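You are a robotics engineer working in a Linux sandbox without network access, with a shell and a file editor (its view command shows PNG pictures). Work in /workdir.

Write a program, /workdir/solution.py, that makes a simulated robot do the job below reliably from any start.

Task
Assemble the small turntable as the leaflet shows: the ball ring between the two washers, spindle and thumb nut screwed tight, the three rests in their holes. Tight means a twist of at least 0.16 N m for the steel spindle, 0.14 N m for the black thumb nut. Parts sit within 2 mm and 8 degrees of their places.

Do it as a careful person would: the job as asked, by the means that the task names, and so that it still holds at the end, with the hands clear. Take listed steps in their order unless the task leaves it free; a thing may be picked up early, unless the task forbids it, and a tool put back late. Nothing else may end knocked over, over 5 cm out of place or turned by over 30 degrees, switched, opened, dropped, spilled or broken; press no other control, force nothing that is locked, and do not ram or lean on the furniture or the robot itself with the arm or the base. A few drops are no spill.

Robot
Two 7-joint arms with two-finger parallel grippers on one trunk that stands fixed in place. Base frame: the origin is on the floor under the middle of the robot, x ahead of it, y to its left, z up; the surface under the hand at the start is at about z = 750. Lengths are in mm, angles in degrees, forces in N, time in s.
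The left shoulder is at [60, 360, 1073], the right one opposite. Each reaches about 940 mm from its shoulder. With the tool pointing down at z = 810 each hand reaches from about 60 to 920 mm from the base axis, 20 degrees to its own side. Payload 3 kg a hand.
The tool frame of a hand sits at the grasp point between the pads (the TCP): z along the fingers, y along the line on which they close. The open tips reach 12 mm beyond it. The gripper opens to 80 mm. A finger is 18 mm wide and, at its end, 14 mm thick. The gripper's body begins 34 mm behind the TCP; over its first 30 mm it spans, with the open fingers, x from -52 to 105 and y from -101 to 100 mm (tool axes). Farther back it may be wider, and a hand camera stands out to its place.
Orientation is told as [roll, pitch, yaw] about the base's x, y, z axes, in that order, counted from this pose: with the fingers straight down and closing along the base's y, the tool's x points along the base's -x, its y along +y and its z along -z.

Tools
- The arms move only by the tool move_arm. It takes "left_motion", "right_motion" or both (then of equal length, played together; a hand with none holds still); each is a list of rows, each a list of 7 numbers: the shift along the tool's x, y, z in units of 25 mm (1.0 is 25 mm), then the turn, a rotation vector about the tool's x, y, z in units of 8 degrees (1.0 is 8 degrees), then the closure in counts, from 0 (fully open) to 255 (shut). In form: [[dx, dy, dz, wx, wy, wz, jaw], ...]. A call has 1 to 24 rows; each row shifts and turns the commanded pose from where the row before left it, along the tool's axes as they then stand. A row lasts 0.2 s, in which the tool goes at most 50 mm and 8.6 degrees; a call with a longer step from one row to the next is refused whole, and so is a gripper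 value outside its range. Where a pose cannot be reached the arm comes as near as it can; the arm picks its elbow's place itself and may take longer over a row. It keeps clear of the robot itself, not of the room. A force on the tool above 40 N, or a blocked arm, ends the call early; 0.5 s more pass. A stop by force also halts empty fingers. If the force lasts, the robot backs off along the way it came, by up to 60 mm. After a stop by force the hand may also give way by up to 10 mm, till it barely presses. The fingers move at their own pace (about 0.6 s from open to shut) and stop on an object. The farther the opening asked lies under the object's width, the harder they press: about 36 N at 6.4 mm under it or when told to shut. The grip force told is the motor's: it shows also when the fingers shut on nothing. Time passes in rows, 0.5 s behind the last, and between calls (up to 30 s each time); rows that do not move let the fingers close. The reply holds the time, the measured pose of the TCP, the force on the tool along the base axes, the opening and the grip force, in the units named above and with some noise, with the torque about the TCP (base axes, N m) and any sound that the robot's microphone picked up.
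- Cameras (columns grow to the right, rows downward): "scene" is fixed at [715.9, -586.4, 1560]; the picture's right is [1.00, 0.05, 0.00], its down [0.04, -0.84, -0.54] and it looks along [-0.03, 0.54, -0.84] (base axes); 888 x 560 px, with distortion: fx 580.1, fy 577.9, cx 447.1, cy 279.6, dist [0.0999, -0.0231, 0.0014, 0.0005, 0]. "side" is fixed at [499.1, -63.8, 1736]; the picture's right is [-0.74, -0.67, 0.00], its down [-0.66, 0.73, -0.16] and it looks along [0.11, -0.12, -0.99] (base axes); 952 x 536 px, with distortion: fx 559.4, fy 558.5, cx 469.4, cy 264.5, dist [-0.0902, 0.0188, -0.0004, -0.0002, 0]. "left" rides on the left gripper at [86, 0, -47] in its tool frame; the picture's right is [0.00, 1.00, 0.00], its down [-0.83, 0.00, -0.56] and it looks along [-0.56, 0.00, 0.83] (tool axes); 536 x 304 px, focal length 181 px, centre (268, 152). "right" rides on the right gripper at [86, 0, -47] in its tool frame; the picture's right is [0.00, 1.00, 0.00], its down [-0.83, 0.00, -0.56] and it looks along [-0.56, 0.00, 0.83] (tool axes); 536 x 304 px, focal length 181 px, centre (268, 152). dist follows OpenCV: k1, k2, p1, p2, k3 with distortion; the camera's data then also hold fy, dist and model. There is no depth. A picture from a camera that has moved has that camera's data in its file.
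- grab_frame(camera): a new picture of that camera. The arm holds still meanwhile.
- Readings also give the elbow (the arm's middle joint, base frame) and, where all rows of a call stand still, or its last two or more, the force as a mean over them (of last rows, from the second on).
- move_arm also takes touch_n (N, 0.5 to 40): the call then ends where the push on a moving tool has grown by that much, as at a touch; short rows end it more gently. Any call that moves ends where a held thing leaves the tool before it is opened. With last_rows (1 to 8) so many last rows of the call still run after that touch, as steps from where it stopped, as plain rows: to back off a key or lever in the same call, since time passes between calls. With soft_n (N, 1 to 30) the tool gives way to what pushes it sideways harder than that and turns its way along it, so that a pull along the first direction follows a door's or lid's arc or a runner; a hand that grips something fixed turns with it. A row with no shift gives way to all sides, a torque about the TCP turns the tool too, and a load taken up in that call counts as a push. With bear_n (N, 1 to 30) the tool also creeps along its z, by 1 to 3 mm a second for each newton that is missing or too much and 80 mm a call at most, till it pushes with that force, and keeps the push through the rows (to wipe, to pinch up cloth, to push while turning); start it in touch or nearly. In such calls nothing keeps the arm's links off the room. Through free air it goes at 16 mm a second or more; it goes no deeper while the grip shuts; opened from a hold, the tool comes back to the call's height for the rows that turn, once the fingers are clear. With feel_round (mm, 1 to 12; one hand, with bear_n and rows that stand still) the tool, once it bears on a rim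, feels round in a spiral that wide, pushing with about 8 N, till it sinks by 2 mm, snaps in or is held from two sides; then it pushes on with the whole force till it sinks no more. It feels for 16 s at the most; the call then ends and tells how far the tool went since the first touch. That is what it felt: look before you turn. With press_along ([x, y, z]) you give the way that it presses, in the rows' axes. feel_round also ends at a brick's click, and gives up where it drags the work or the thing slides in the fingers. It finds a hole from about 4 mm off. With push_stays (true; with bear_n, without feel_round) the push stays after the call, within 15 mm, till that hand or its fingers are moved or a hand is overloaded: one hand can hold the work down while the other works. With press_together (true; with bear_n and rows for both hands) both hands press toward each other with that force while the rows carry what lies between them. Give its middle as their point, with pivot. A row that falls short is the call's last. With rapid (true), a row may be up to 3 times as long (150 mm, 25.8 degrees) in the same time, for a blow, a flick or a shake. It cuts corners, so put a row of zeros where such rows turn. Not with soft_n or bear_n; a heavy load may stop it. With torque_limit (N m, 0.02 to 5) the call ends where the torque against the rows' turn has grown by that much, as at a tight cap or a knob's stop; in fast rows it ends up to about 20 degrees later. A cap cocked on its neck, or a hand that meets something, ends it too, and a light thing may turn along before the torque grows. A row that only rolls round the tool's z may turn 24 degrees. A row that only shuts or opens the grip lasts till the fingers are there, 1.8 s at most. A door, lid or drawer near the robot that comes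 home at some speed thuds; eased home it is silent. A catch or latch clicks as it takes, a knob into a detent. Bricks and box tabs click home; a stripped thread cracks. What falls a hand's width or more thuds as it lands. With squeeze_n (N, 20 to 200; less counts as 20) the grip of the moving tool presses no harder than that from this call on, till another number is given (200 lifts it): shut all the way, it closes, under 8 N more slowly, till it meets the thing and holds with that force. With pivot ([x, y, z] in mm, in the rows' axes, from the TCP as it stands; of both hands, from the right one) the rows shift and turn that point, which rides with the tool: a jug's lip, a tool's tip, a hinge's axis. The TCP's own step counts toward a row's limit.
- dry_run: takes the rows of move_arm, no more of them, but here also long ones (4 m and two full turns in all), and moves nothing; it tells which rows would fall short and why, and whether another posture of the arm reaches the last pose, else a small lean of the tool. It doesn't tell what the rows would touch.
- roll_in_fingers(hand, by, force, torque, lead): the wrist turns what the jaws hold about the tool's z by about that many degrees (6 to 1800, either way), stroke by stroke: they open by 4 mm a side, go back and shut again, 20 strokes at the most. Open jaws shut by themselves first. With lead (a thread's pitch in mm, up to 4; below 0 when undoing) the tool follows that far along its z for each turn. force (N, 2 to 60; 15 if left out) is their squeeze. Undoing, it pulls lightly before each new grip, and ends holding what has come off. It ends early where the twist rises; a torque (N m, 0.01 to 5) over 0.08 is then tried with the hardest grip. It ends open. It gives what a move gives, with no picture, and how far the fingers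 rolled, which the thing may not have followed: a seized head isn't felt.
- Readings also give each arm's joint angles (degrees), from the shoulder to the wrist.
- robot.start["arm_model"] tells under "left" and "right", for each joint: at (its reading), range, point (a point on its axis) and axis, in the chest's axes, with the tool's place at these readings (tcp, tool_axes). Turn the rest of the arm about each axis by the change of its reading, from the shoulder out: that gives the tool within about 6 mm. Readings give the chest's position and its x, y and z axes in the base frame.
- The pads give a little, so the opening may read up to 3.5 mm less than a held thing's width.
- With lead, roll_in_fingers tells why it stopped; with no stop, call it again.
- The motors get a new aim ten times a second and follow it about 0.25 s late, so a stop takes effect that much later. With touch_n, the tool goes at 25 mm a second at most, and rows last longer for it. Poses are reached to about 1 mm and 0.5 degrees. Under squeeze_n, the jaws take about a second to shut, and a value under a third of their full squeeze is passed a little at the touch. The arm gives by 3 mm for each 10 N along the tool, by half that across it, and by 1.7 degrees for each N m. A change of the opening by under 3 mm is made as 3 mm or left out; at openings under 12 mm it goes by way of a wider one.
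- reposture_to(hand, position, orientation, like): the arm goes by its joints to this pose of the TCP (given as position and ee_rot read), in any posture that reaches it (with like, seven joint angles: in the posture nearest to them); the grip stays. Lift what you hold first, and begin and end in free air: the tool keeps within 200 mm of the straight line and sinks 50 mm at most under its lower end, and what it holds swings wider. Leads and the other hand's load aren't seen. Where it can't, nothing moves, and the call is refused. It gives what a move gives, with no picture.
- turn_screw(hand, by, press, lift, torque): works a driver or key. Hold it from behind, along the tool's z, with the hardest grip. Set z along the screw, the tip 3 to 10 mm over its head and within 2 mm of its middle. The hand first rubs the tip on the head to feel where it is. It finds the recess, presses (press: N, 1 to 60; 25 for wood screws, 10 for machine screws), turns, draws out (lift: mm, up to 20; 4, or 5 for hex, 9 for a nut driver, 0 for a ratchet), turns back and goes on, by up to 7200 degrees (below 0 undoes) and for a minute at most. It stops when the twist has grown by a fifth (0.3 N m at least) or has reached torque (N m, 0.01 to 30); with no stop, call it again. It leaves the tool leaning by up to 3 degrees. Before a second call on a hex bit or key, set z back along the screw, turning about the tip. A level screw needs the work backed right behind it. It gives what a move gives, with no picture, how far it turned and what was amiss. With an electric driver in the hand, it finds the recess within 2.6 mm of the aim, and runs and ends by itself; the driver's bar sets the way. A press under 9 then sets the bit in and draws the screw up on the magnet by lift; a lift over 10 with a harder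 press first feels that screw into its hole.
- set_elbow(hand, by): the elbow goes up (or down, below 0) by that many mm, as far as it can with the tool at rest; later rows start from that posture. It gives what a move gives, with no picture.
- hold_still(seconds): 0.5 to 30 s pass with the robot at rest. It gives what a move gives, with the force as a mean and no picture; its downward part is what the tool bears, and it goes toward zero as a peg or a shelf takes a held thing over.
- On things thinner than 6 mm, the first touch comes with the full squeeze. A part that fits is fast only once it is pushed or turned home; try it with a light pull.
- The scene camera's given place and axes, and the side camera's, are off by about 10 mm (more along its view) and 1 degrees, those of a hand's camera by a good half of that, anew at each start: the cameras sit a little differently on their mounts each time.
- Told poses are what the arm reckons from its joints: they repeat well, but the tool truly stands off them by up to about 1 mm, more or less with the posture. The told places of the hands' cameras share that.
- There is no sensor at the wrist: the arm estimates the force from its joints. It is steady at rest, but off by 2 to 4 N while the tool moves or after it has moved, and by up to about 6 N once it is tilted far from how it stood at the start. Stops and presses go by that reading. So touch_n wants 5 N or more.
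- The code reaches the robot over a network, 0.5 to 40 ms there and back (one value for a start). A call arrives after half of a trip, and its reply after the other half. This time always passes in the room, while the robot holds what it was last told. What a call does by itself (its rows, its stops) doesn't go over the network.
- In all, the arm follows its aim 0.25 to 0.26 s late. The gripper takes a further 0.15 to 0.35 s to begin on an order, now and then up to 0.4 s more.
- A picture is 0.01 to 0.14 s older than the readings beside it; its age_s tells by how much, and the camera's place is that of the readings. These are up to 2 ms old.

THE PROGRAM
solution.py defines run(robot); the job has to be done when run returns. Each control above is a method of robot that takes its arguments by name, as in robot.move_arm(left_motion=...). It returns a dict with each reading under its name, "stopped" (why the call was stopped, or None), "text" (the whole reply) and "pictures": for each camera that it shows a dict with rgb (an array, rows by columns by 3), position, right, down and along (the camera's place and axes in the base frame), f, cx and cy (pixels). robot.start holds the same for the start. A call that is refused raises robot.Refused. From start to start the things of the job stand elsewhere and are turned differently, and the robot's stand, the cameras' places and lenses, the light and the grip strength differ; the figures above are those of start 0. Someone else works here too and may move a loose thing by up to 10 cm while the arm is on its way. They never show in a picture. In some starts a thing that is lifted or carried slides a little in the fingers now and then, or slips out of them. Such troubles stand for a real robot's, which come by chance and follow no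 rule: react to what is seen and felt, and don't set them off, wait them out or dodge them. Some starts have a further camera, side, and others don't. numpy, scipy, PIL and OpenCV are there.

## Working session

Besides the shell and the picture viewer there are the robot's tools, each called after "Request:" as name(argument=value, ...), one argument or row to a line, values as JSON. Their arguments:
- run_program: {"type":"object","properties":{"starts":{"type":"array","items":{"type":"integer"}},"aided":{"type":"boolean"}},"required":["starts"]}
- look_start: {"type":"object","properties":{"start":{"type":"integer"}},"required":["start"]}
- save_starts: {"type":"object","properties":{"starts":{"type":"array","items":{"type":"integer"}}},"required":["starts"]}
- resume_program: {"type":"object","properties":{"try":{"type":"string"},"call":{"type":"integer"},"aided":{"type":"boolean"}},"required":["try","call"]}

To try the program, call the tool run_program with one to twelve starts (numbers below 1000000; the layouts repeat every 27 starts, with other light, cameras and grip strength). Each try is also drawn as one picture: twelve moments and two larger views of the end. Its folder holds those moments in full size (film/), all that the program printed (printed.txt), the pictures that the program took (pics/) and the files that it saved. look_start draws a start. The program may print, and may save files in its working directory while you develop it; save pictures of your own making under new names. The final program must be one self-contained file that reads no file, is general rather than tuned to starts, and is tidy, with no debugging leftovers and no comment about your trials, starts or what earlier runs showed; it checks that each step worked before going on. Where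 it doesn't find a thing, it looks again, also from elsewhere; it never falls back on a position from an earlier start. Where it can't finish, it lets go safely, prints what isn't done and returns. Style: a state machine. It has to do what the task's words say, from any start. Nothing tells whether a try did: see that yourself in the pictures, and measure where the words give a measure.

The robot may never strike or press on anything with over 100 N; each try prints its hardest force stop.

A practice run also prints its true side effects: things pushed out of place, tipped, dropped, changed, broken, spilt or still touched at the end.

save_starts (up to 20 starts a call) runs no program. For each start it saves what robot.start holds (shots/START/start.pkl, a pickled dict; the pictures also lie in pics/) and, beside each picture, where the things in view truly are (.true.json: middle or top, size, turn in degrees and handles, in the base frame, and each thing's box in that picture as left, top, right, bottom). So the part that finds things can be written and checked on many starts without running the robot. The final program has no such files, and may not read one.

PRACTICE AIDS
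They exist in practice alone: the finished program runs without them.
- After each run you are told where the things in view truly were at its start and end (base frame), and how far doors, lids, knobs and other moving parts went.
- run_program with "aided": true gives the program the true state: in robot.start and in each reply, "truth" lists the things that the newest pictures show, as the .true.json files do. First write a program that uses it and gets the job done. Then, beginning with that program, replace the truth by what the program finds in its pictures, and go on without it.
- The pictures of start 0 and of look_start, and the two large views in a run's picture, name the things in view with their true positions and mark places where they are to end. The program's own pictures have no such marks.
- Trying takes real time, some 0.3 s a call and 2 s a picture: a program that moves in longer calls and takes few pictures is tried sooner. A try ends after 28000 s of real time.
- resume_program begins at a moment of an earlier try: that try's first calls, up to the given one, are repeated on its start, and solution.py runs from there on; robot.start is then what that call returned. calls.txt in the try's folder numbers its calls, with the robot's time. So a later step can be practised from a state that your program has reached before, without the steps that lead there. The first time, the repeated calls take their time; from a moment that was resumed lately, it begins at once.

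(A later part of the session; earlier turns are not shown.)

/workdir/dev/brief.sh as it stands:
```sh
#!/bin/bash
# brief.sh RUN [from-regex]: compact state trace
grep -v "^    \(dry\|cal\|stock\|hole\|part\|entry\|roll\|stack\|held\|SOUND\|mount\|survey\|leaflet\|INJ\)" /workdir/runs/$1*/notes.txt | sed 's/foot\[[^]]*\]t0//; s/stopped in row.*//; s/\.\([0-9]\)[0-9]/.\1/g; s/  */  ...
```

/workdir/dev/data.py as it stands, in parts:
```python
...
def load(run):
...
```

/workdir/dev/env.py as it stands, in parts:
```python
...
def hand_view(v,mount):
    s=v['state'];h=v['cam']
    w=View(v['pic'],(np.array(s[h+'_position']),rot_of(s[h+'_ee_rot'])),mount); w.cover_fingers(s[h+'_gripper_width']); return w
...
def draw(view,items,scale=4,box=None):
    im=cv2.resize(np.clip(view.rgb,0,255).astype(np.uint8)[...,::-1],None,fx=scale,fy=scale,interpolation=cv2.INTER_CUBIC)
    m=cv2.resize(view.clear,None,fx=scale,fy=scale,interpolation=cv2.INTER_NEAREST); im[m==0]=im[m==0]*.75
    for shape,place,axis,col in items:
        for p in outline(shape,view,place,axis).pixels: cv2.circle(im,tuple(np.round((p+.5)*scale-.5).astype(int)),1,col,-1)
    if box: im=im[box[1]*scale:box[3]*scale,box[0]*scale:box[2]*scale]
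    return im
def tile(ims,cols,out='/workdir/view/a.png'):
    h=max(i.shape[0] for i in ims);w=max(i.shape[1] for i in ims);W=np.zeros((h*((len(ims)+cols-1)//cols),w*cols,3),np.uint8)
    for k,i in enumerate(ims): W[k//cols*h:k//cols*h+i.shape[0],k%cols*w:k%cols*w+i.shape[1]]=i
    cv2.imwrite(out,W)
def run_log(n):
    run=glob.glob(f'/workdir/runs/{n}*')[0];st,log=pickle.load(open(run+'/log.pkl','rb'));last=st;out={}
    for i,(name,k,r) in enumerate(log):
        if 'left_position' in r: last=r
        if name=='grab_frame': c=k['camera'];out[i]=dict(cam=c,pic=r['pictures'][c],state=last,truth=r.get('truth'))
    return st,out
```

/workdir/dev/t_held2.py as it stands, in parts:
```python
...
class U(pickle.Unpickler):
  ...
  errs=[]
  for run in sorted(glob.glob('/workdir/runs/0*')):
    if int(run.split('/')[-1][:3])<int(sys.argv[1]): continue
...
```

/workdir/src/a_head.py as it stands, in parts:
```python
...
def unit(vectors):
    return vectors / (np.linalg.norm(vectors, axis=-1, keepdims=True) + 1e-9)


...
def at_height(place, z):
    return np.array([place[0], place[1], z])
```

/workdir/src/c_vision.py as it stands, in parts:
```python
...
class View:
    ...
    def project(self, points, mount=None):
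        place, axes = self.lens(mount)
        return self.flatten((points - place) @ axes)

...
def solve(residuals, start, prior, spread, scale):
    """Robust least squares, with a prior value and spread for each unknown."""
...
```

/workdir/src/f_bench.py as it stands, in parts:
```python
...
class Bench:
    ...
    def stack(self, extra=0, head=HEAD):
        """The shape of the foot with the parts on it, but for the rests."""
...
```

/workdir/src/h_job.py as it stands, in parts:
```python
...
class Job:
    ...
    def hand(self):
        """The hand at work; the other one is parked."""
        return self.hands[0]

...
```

```bash
cd /workdir; for s in 2001 2002 2004; do echo == $s; W=135 dev/brief.sh 042_start$s | grep -v "^ hunt\|^ truth" | sed -n '9,42p' | sed 's/ spindle\[/ [/' | cut -c1-100; done
```

```text
== 2001
 grasp [-0.1 -0.2 -0.6 ] 19.8 42.8
#24 t54 0 spindle ALIGN 
 goal 5.3 ([534.4 28.0 824.4 ] 45.0 7.9) None
#26 t58 0 spindle RECOVER 
 DROPPED [675.1 -45.7 914.8] None
#27 t59 0 spindle HUNT 
 found [ 777.9 -129.3 782.2] [ 0.4 -0.8 -0.2]
#40 t101 0 spindle PLAN [778, -129, 782]t107
 plan 73.9 ([ 783.7 -141.4 781.2] 115.7 22) (right (20 36.0 48) None)
#47 t118 0 spindle APPROACH 
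 stray 0.6
#51 t128 0 spindle GRASP [778, -129, 782]t107
 early touch [ 0.2 0.4 15.0]
#53 t131 0 spindle HUNT 
 found [ 777.8 -129.3 782.2] [ 0.4 -0.8 -0.2]
#61 t146 0 spindle PLAN [778, -129, 782]t107
 plan 103.7 ([ 783.6 -141.4 781.2] 115.5 22) (right (20 36.0 48) None)
#67 t164 0 spindle APPROACH 
 stray 0.6
#71 t175 0 spindle GRASP [778, -129, 782]t107
 early touch [-0.1 -0.3 15.1]
#73 t178 0 spindle PLAN [778, -129, 782]t107
 plan 133.7 ([ 783.6 -141.4 781.2] 115.5 22) (right (20 36.0 48) None)
#79 t184 0 spindle APPROACH 
 stray 0.6
#83 t195 0 spindle GRASP [778, -129, 782]t107
 early touch [ 1.0 0.1 14.9]
#85 t198 0 spindle HUNT 
 found [ 777.6 -129.2 782.2] [ 0.4 -0.8 -0.2]
#93 t213 0 spindle PLAN [778, -129, 782]t107
 plan 163.8 ([ 783.3 -141.3 781.2] 115.4 22) (right (20 36.0 48) None)
#100 t231 0 spindle APPROACH 
 stray 0.6
#104 t242 0 spindle GRASP [778, -129, 782]t107
== 2002
 grasp [ 0.1 -0.4 -0.5 ] 19.4 41.1
#29 t58 0 spindle ALIGN 
 goal 10.1 ([719.7 -80.9 824.5 ] 90.0 -30.1) None
#32 t64 0 spindle RECOVER 
 DROPPED [ 797.3 -136.4 915.9] None
#33 t65 0 spindle HUNT 
 found [814.8 -96.7 766.1] [-0.6 0.7 -0.2]
#41 t81 0 spindle PLAN [815, -97, 766]t107
 plan 76.0 ([810.4 -91.7 772.1] -48.9 22) (right (20 36.0 41) None)
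#45 t103 0 spindle APPROACH 
 stray 0.6
#49 t115 0 spindle GRASP [815, -97, 766]t107
 grasp [ 0.1 -0.1 -0.0] 19.4 41.2
#53 t121 0 spindle ALIGN 
 goal inf None None
#55 t121 0 spindle SET_DOWN 
#57 t125 0 spindle HUNT 
 found [ 845.9 -192.0 789.0] [ 0.1 -0.4 0.8]
#142 t449 0 spindle PLAN [820, -93, 766]t107
 plan 49.5 ([ 847.1 -195.2 795.2 ] 125.0 -22) (right (20 36.0 41) None)
#161 t473 0 spindle APPROACH 
 stray 0.7
#166 t491 0 spindle GRASP [820, -93, 766]t107
 grasp [-0.3 -0.0 -0.1 ] 0.0 29.3
#170 t497 0 spindle HUNT 
 found [ 847.5 -189.2 787.9 ] [ 0.3 -0.3 0.8]
#228 t726 0 spindle PLAN [820, -93, 766]t107
 plan 53.8 ([ 849.7 -191.7 796.0] -19.6 8) (right (20 36.0 41) None)
#248 t753 0 spindle APPROACH 
 stray 0.4
#252 t770 0 spindle GRASP [820, -93, 766]t107
 grasp [ 0.6 -0.1 0.0] 0.0 31.7
#256 t776 0 spindle HUNT 
 found [ 797.3 -226.1 791.7] [0. 0. 1.]
== 2004
 grasp [-0.5 0.1 0.7 ] 19.6 20.7
#25 t53 0 spindle ALIGN 
 goal 7.1 ([566.5 -36.6 825.7 ] 30.0 21.8) None
#26 t55 0 spindle RECOVER 
 DROPPED [844. -30.2 916.4] 
#27 t56 0 spindle HUNT 
 found [747.7 -76.4 790.7] [0. 0. 1.]
#111 t366 0 spindle PLAN [870, -79, 774]t129
 plan 15.8 ([747.7 -76.4 797.7] 24.4 0) (right (20 36.0 41) None)
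#112 t380 0 spindle APPROACH 
 stray 0.5
#116 t392 0 spindle GRASP [870, -79, 774]t129
 grasp [-0.3 -0.2 -0.9] 0.0 16.1
#125 t405 0 spindle HUNT 
 found [747.9 -76.6 790.4] [0. 0. 1.]
#195 t685 0 spindle PLAN [870, -79, 774]t129
 plan 16.4 ([747.9 -76.6 797.4] 62.9 0) (right (20 36.0 41) None)
#197 t713 0 spindle APPROACH 
 stray 0.6
#201 t726 0 spindle GRASP [870, -79, 774]t129
 grasp [-0.1 0.0 -0.1] 0.0 16.5
#205 t732 0 spindle HUNT 
 found [ 723.1 -141.5 790.5] [-0. 0. 1.]
#290 t1060 0 spindle PLAN [870, -79, 774]t129
 plan 16.3 ([ 723.1 -141.5 797.5] -9.5 0) (right (20 36.0 41) None)
#292 t1083 0 spindle APPROACH 
 stray 0.6
#296 t1095 0 spindle GRASP [870, -79, 774]t129
 grasp [0.1 0.1 0.1] 0.0 16.6
#301 t1102 0 spindle HUNT 
 found [770.5 209.3 811.4] [0.2 0.4 0.8]
#357 t1341 0 spindle PLAN [870, -79, 774]t129
 plan 64.8 ([772.1 212.3 817.5] -117.5 -40) (left (20 36.0 41) None)
#370 t1370 0 spindle CALIBRATE 
```

```bash
cd /workdir; grep "hunt" runs/042_start2004/notes.txt | head -3 | sed 's/\.\([0-9]\)[0-9]*\([] ]\)/.\1\2/g; s/  */ /g' | cut -c1-220; grep "hunt" runs/042_start2002/notes.txt | head -4 | sed 's/  */ /g' | cut -c1-220; cat > dev/t_show.py <<'E'
exec(open('/workdir/dev/t_held2.py').read().split("if __name__")[0])
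def hunt_views(run,call,n=3):
    run=glob.glob(f'/workdir/runs/{run}*')[0];st,V=run_log(run.split('/')[-1]);snaps=pickle.load(open(run+'/snaps.pkl','rb'))
    u=U(io.BytesIO(snaps[call][1]));u.readings=dict(st);job=u.load();base=min(snaps)
    ks=[k for k in V if k>=call-base and V[k]['cam']==job.hand.side][:n]
    return job,[hand_view(V[k],job.hand.mount) for k in ks],[V[k]['truth'] for k in ks]
if __name__=='__main__':
    ims=[]
    for a in sys.argv[1:]:
        run,call,x,y=a.split(',');job,views,T=hunt_views(run,int(call))
        for v in views:
            c=np.clip(v.project(np.array([float(x),float(y),770])).astype(int),[70,50],[466,254]);ims.append(draw(v,[],3,(c[0]-70,c[1]-50,c[0]+70,c[1]+50)))
    tile(ims,3)
E
python dev/t_show.py 042_start2004,27,870,-79 042_start2002,57,820,-93 042_start2001,27,778,-129
```

```text
 hunt (([ 722.4 -140.7 756.0] 0.0 0.30) ([747.0 -76.3 756.5] 0.0 0.28) ([770.4 -5.3 750.9] 29.0 0.22) ([876.0 -64.6 780.4] 86.7 0.18) ([860.6 -61.3 789.5] 125.6 0.17))
 hunt (([747.7 -76.4 756.7] 0.0 0.34) ([767.6 -11.4 755.8] 29.0 0.29) ([839.0 -92.1 787.0] 106.5 0.27) ([ 827.8 -106.2 775.3] 106.5 0.23) ([ 830.2 -106.3 762.9] 29.0 0.21))
 hunt (([1081.3 -182.8 770.9] 6.8 0.24) ([1173.7 -204.2 800.8] 106.5 0.19) ([1026.0 -201.5 812.7] 121.2 0.18) ([1071.1 -189.3 806.6] 124.0 0.18) ([1033.8 -197.9 789.8] 29.0 0.18))
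 hunt (([ 836.28 -121.39 775.77] 106.50 0.37) ([ 839.73 -177.39 759. ] 29.00 0.35) ([ 756.42 -279.93 757.17] 0.00 0.23) ([ 773.02 -189.06 794.49] 106.50 0.12) ([ 756.96 -147.18 836.89] 126.42 0.12))
 hunt (([ 854.56 -186.49 746.48] 29.00 0.28) ([807.03 64.46 767.12] 44.61 0.24) ([ 797.35 -226.33 757.06] 0.00 0.23) ([843.96 41.97 776.43] 40.56 0.16) ([783.22 68.51 791.93] 106.50 0.15))
 hunt (([ 755.85 -280.08 756.11] 0.00 0.31) ([ 797.44 -226.05 756.6 ] 0.00 0.25) ([ 844.21 -168. 755.85] 40.16 0.24) ([712.05 -55.74 760.9 ] 29.00 0.21) ([ 813.84 -131.82 799.07] 106.50 0.14))
 hunt (([ 855.3 -180.03 751.74] 29.00 0.28) ([1142.78 56.04 784.17] 29.00 0.25) ([856.67 41.38 775.26] 29.00 0.17) ([ 850.72 -171.15 775.94] 106.50 0.16) ([ 846. -150.81 733.27] 29.00 0.16))
```

View /workdir/view/a.png

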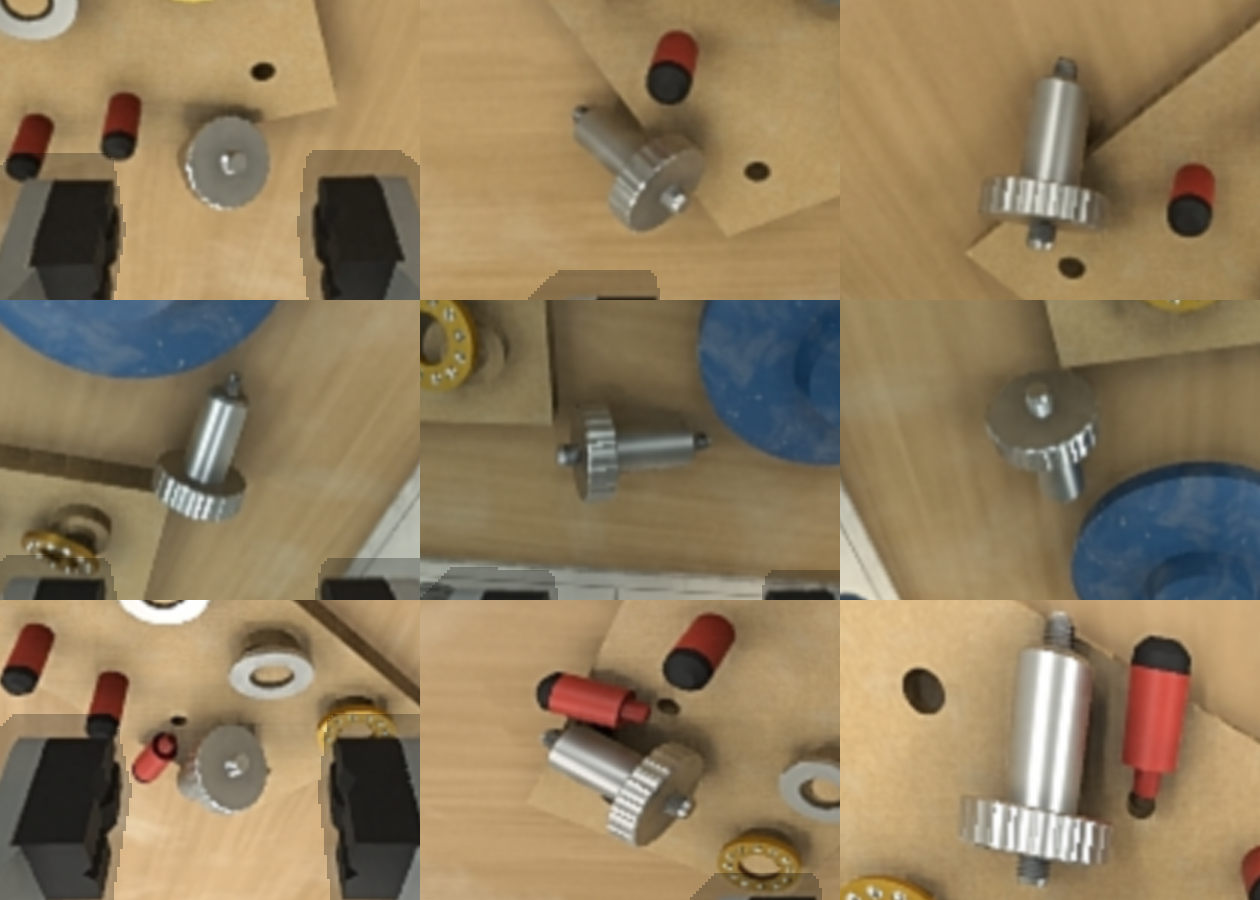

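```bash
cd /workdir; f(){ W=135 dev/brief.sh 042_start$1 | grep -v "^ hunt\|^ truth\|APPROACH\|^ stray" | awk "/$2/{p=1} p" | head -$3 | sed 's/ \(ring\|washer\|rest\)\[/ [/g' | cut -c1-95; }; echo == 2003; f 2003 "2 ring RECOVER" 26; echo == 2007; f 2007 "3 washer PLAN" 22; echo == 2005; f 2005 "8 rest RECOVER" 14
```

```text
== 2003
#179 t436 2 ring RECOVER 
 DROPPED [564.7 -25.5 886.5] None
#180 t437 2 ring PRESS 
 press -4.3 23.8 [-0.0 0.0 -4.3 ] None
#186 t449 2 ring HUNT 
 found [537.9 39.0 852.0] [-0.0 0.4 0.8]
#263 t639 2 ring PLAN [803, -5, 769]t90
 plan 43.0 ([537.9 39.0 855.0] 94.8 0) (right (40 56.0 3) None)
#278 t658 2 ring HUNT 
 found [ 682.9 -107.0 762.6] [-0. -0. 1.]
#340 t812 2 ring PLAN [803, -5, 769]t90
 plan inf None None
#342 t822 2 ring HUNT 
 found [517.3 66.3 826.0] [-0.4 0.2 0.8]
#397 t965 2 ring PLAN [803, -5, 769]t90
 plan 45.5 ([517.3 66.3 829.0] -32.1 0) (right (40 56.0 3) None)
#426 t988 2 ring HUNT 
 found [629.0 64.2 838.7] [0.3 0.3 0.8]
#475 t1104 2 ring PLAN [803, -5, 769]t90
 plan 42.7 ([629.0 64.2 841.7] 46.0 0) (right (40 56.0 3) None)
#515 t1127 2 ring HUNT 
 found [846.4 156.0 752.6] [0.4 0.6 0.6]
#577 t1275 2 ring PLAN [803, -5, 769]t90
 plan inf None None
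#579 t1286 2 ring HUNT 
 found [1150.9 295.0 775.0] [0.2 0.2 0.9]
== 2007
#422 t904 3 washer PLAN [689, 7, 770]t90 [675, 127, 798]t0
 plan 44.9 ([715.5 -59.7 780. ] -15.0 0) (left (40 56.0 2) None)
#437 t913 3 washer HUNT 
 found [1145.2 -289.5 754.8] [ 0.2 -0.3 0.9]
#500 t1068 3 washer PLAN [689, 7, 770]t90 [675, 127, 798]t0
 plan inf None None
#502 t1076 3 washer HUNT 
 found [1078.0 -251.8 775.1] [ 0.3 -0.2 0.9]
#593 t1277 3 washer PLAN [689, 7, 770]t90 [675, 127, 798]t0
 plan inf None None
#595 t1284 3 washer HUNT 
 found [1144.2 -174.8 754.3] [ 0.2 -0.3 0.9]
#630 t1360 3 washer PLAN [689, 7, 770]t90 [675, 127, 798]t0
 plan inf None None
#632 t1369 3 washer HUNT 
 found [1202.1 -229.4 755.9] [ 0.2 -0.2 0.9]
#690 t1494 3 washer PLAN [689, 7, 770]t90 [675, 127, 798]t0
 plan inf None None
#691 t1500 3 washer HUNT 
 found [1112.3 -271.9 760.3] [ 0.2 -0.2 0.9]
#777 t1690 3 washer PLAN [689, 7, 770]t90 [675, 127, 798]t0
 plan inf None None
== 2005
#560 t1554 8 rest RECOVER 
 DROPPED [740. 20.4 906.2] None
#561 t1555 8 rest HUNT 
 found [742.7 21.0 826.9] [0. 0. 1.]
#574 t1592 8 rest PLAN [739, 20, 830]t0 [710, -81, 758]t90 [654, 6, 830]t0
 plan 25.6 ([742.7 21.0 837.9] 25.4 0) (right (16 32.0 31) 2)
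#580 t1630 8 rest GRASP [739, 20, 830]t0 [710, -81, 758]t90 [654, 6, 830]t0
 grasp [-0.1 0.3 -0.3] 15.1 27.5
#584 t1636 8 rest ALIGN 
 goal 8.7 ([709.9 -61.9 840.6] 75.0 -0.4) 2
#588 t1641 8 rest SEAT [709, -66, 877]t0 [710, -81, 758]t90 [654, 6, 830]t0
 seat True [0.7 0.4 4.7] (-1.3 0.9 3.0) 
#595 t1650 8 rest PRESS 
 press 8.0 0.0 [1.0 0.5 8. ] 
```

```bash
cd /workdir; cat > dev/mk_hunts.py <<'E'
exec(open('/workdir/dev/t_held2.py').read().split("if __name__")[0])
import os
os.makedirs('/workdir/dev/hunts',exist_ok=True)
for run in sorted(glob.glob('/workdir/runs/0*')):
    name=run.split('/')[-1]
    if int(name[:3])<int(sys.argv[1]) or not os.path.exists(run+'/snaps.pkl'): continue
    st,V=run_log(name);snaps=pickle.load(open(run+'/snaps.pkl','rb'));base=min(snaps);seen=[]
    for m in re.finditer(r'#(\d+) \S+ \S+ \S+ HUNT',open(run+'/notes.txt').read()):
        n=int(m[1])
        if n not in snaps: continue
        u=U(io.BytesIO(snaps[n][1]));u.readings=dict(st)
        try: job=u.load()
        except Exception as e: print(name,n,repr(e)[:60]);continue
        end=min([k for k in snaps if k>n],default=10**6)-base
        ks=[k for k in V if n-base<=k<end]
        kind=job.part.kind;known=[o.middle for o in job.bench.others(job.part) if o.kind==kind]
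        for i in range(0,len(ks)-2,3):
            g=[V[k] for k in ks[i:i+3]]
            if any(not v['truth'] for v in g): continue
            views=[hand_view(v,job.hand.mount) for v in g]
            A=[np.eye(2)-np.outer(d,d) for d in (unit(v.tool[1][:2,0]) for v in views)]
            spot=job.part.place if i==0 else at_height(np.linalg.solve(sum(A),sum(a@v.tool[0][:2] for a,v in zip(A,views))),750)
            ts={(t['name'],tuple(t['centre'])):t for v in g for t in v['truth'] if t['name'].endswith(kind)}.values()
            ts=[t for t in ts if all(np.linalg.norm(t['centre']-k)>6 for k in known)]
            near=[t for t in ts if abs(np.array(t['centre'])-spot)[:2].max()<140]
            key=(kind,tuple(tuple(np.round(np.array(t['centre'])/5)) for t in near))
            if (not near and i>3) or seen.count(key)>=(2 if near else 1): continue
            seen.append(key)
            others=[(o.kind,o.place,o.axis) for o in job.bench.others(job.part)]
            b=job.bench
            pickle.dump(dict(kind=kind,views=g,mount=job.hand.mount,spot=spot,truth=ts,near=near,others=others,foot=b.foot,height=b.stack().height,done=b.done,leaflet=b.leaflet,holder=b.holder),open(f'/workdir/dev/hunts/{name}_{n}_{i}.pkl','wb'))
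E
python dev/mk_hunts.py 28 2>&1 | tail -5; python - <<'E'
import pickle,glob,collections
c=collections.Counter()
for f in glob.glob('/workdir/dev/hunts/*.pkl'):
    d=pickle.load(open(f,'rb'));c[d['kind'],tuple(int(round(t['tilt']/10)*10) for t in d['near'])]+=1
print(sorted(c.items()),sum(c.values()));print(d['truth'])
E
```

```text
[(('head', ()), 2), (('head', (0,)), 7), (('head', (20,)), 4), (('nut', (0,)), 6), (('rest', ()), 3), (('rest', (0,)), 12), (('rest', (0, 90)), 1), (('rest', (90,)), 36), (('rest', (110,)), 2), (('ring', ()), 1), (('ring', (0,)), 10), (('ring', (10,)), 2), (('ring', (90,)), 2), (('ring', (150,)), 2), (('ring', (180,)), 4), (('spindle', ()), 4), (('spindle', (0,)), 9), (('spindle', (30,)), 4), (('spindle', (80,)), 3), (('spindle', (110,)), 7), (('spindle', (130,)), 2), (('washer', ()), 3), (('washer', (0,)), 7), (('washer', (20,)), 5), (('washer', (40,)), 4), (('washer', (90,)), 2), (('washer', (90, 0)), 1), (('washer', (150,)), 4), (('washer', (180,)), 3)] 152
[{'name': 'steel spindle', 'centre': [715.0, -78.0, 774.0], 'size': [42.0, 42.0, 68.0], 'yaw': -148.0, 'tilt': 80, 'foot_top_z': [743.0, 805.0]}]
```

```bash
cd /workdir && ls && wc -l src/*.py && ls dev dev/hunts | head -120
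```

```text
dev
old
pics
runs
shots
solution.py
src
start0
view
   49 src/a_head.py
  137 src/b_shapes.py
  315 src/c_vision.py
  186 src/d_search.py
  253 src/e_hand.py
  165 src/f_bench.py
  224 src/g_plan.py
  574 src/h_job.py
 1903 total
dev:
an1.py
an2.py
an3.py
an4.py
brief.sh
build.py
calls.py
data.py
drops.py
env.py
ex1.py
ex2.py
ex3.py
ex4.py
ex5.py
ex6.py
ex7.py
ex8.py
ex9.py
geo.pkl
geo.py
geo2.py
hunts
lib0.py
mk_hunts.py
ov.py
sheet.py
slips.py
sub.py
t_c2.py
t_c3.py
t_c4.py
t_c5.py
t_cal.py
t_cock.py
t_cover.py
t_fit.py
t_foot.py
t_h.py
t_held.py
t_held2.py
t_held3.py
t_hunt.py
t_insp.py
t_none.py
t_plan.py
t_show.py
t_steep.py
t_survey.py
tap.py
truth.py
x_1090.py
x_drop.py
x_from.py
x_repark.py
x_slips.py
x_twist.py

dev/hunts:
028_start2_285_0.pkl
029_start4_189_0.pkl
029_start8_384_0.pkl
029_start8_404_0.pkl
029_start8_447_0.pkl
029_start8_467_0.pkl
029_start8_487_0.pkl
029_start8_508_0.pkl
029_start8_528_0.pkl
029_start8_548_0.pkl
029_start8_89_0.pkl
032_start0_233_0.pkl
032_start0_233_3.pkl
032_start0_303_0.pkl
032_start0_303_3.pkl
032_start0_303_6.pkl
032_start0_94_0.pkl
032_start0_94_3.pkl
032_start11_191_0.pkl
032_start11_191_3.pkl
032_start11_25_0.pkl
032_start11_25_3.pkl
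032_start11_25_6.pkl
032_start11_262_0.pkl
032_start11_296_0.pkl
032_start11_330_0.pkl
032_start11_359_0.pkl
032_start11_440_0.pkl
032_start11_485_0.pkl
032_start11_529_0.pkl
032_start11_529_3.pkl
032_start3_121_0.pkl
032_start3_121_3.pkl
032_start3_276_0.pkl
032_start3_276_3.pkl
032_start3_27_0.pkl
032_start3_27_3.pkl
032_start3_362_0.pkl
032_start3_362_3.pkl
032_start3_362_6.pkl
033_start0_419_0.pkl
034_start11_635_0.pkl
035_start12_113_0.pkl
035_start12_190_0.pkl
035_start12_190_3.pkl
035_start12_25_0.pkl
035_start12_293_0.pkl
035_start12_342_0.pkl
035_start12_362_0.pkl
035_start12_436_0.pkl
035_start12_479_0.pkl
035_start12_479_3.pkl
035_start12_535_0.pkl
035_start12_565_0.pkl
035_start14_145_0.pkl
035_start14_145_3.pkl
035_start14_232_0.pkl
035_start14_232_3.pkl
035_start14_232_6.pkl
035_start14_24_0.pkl
```

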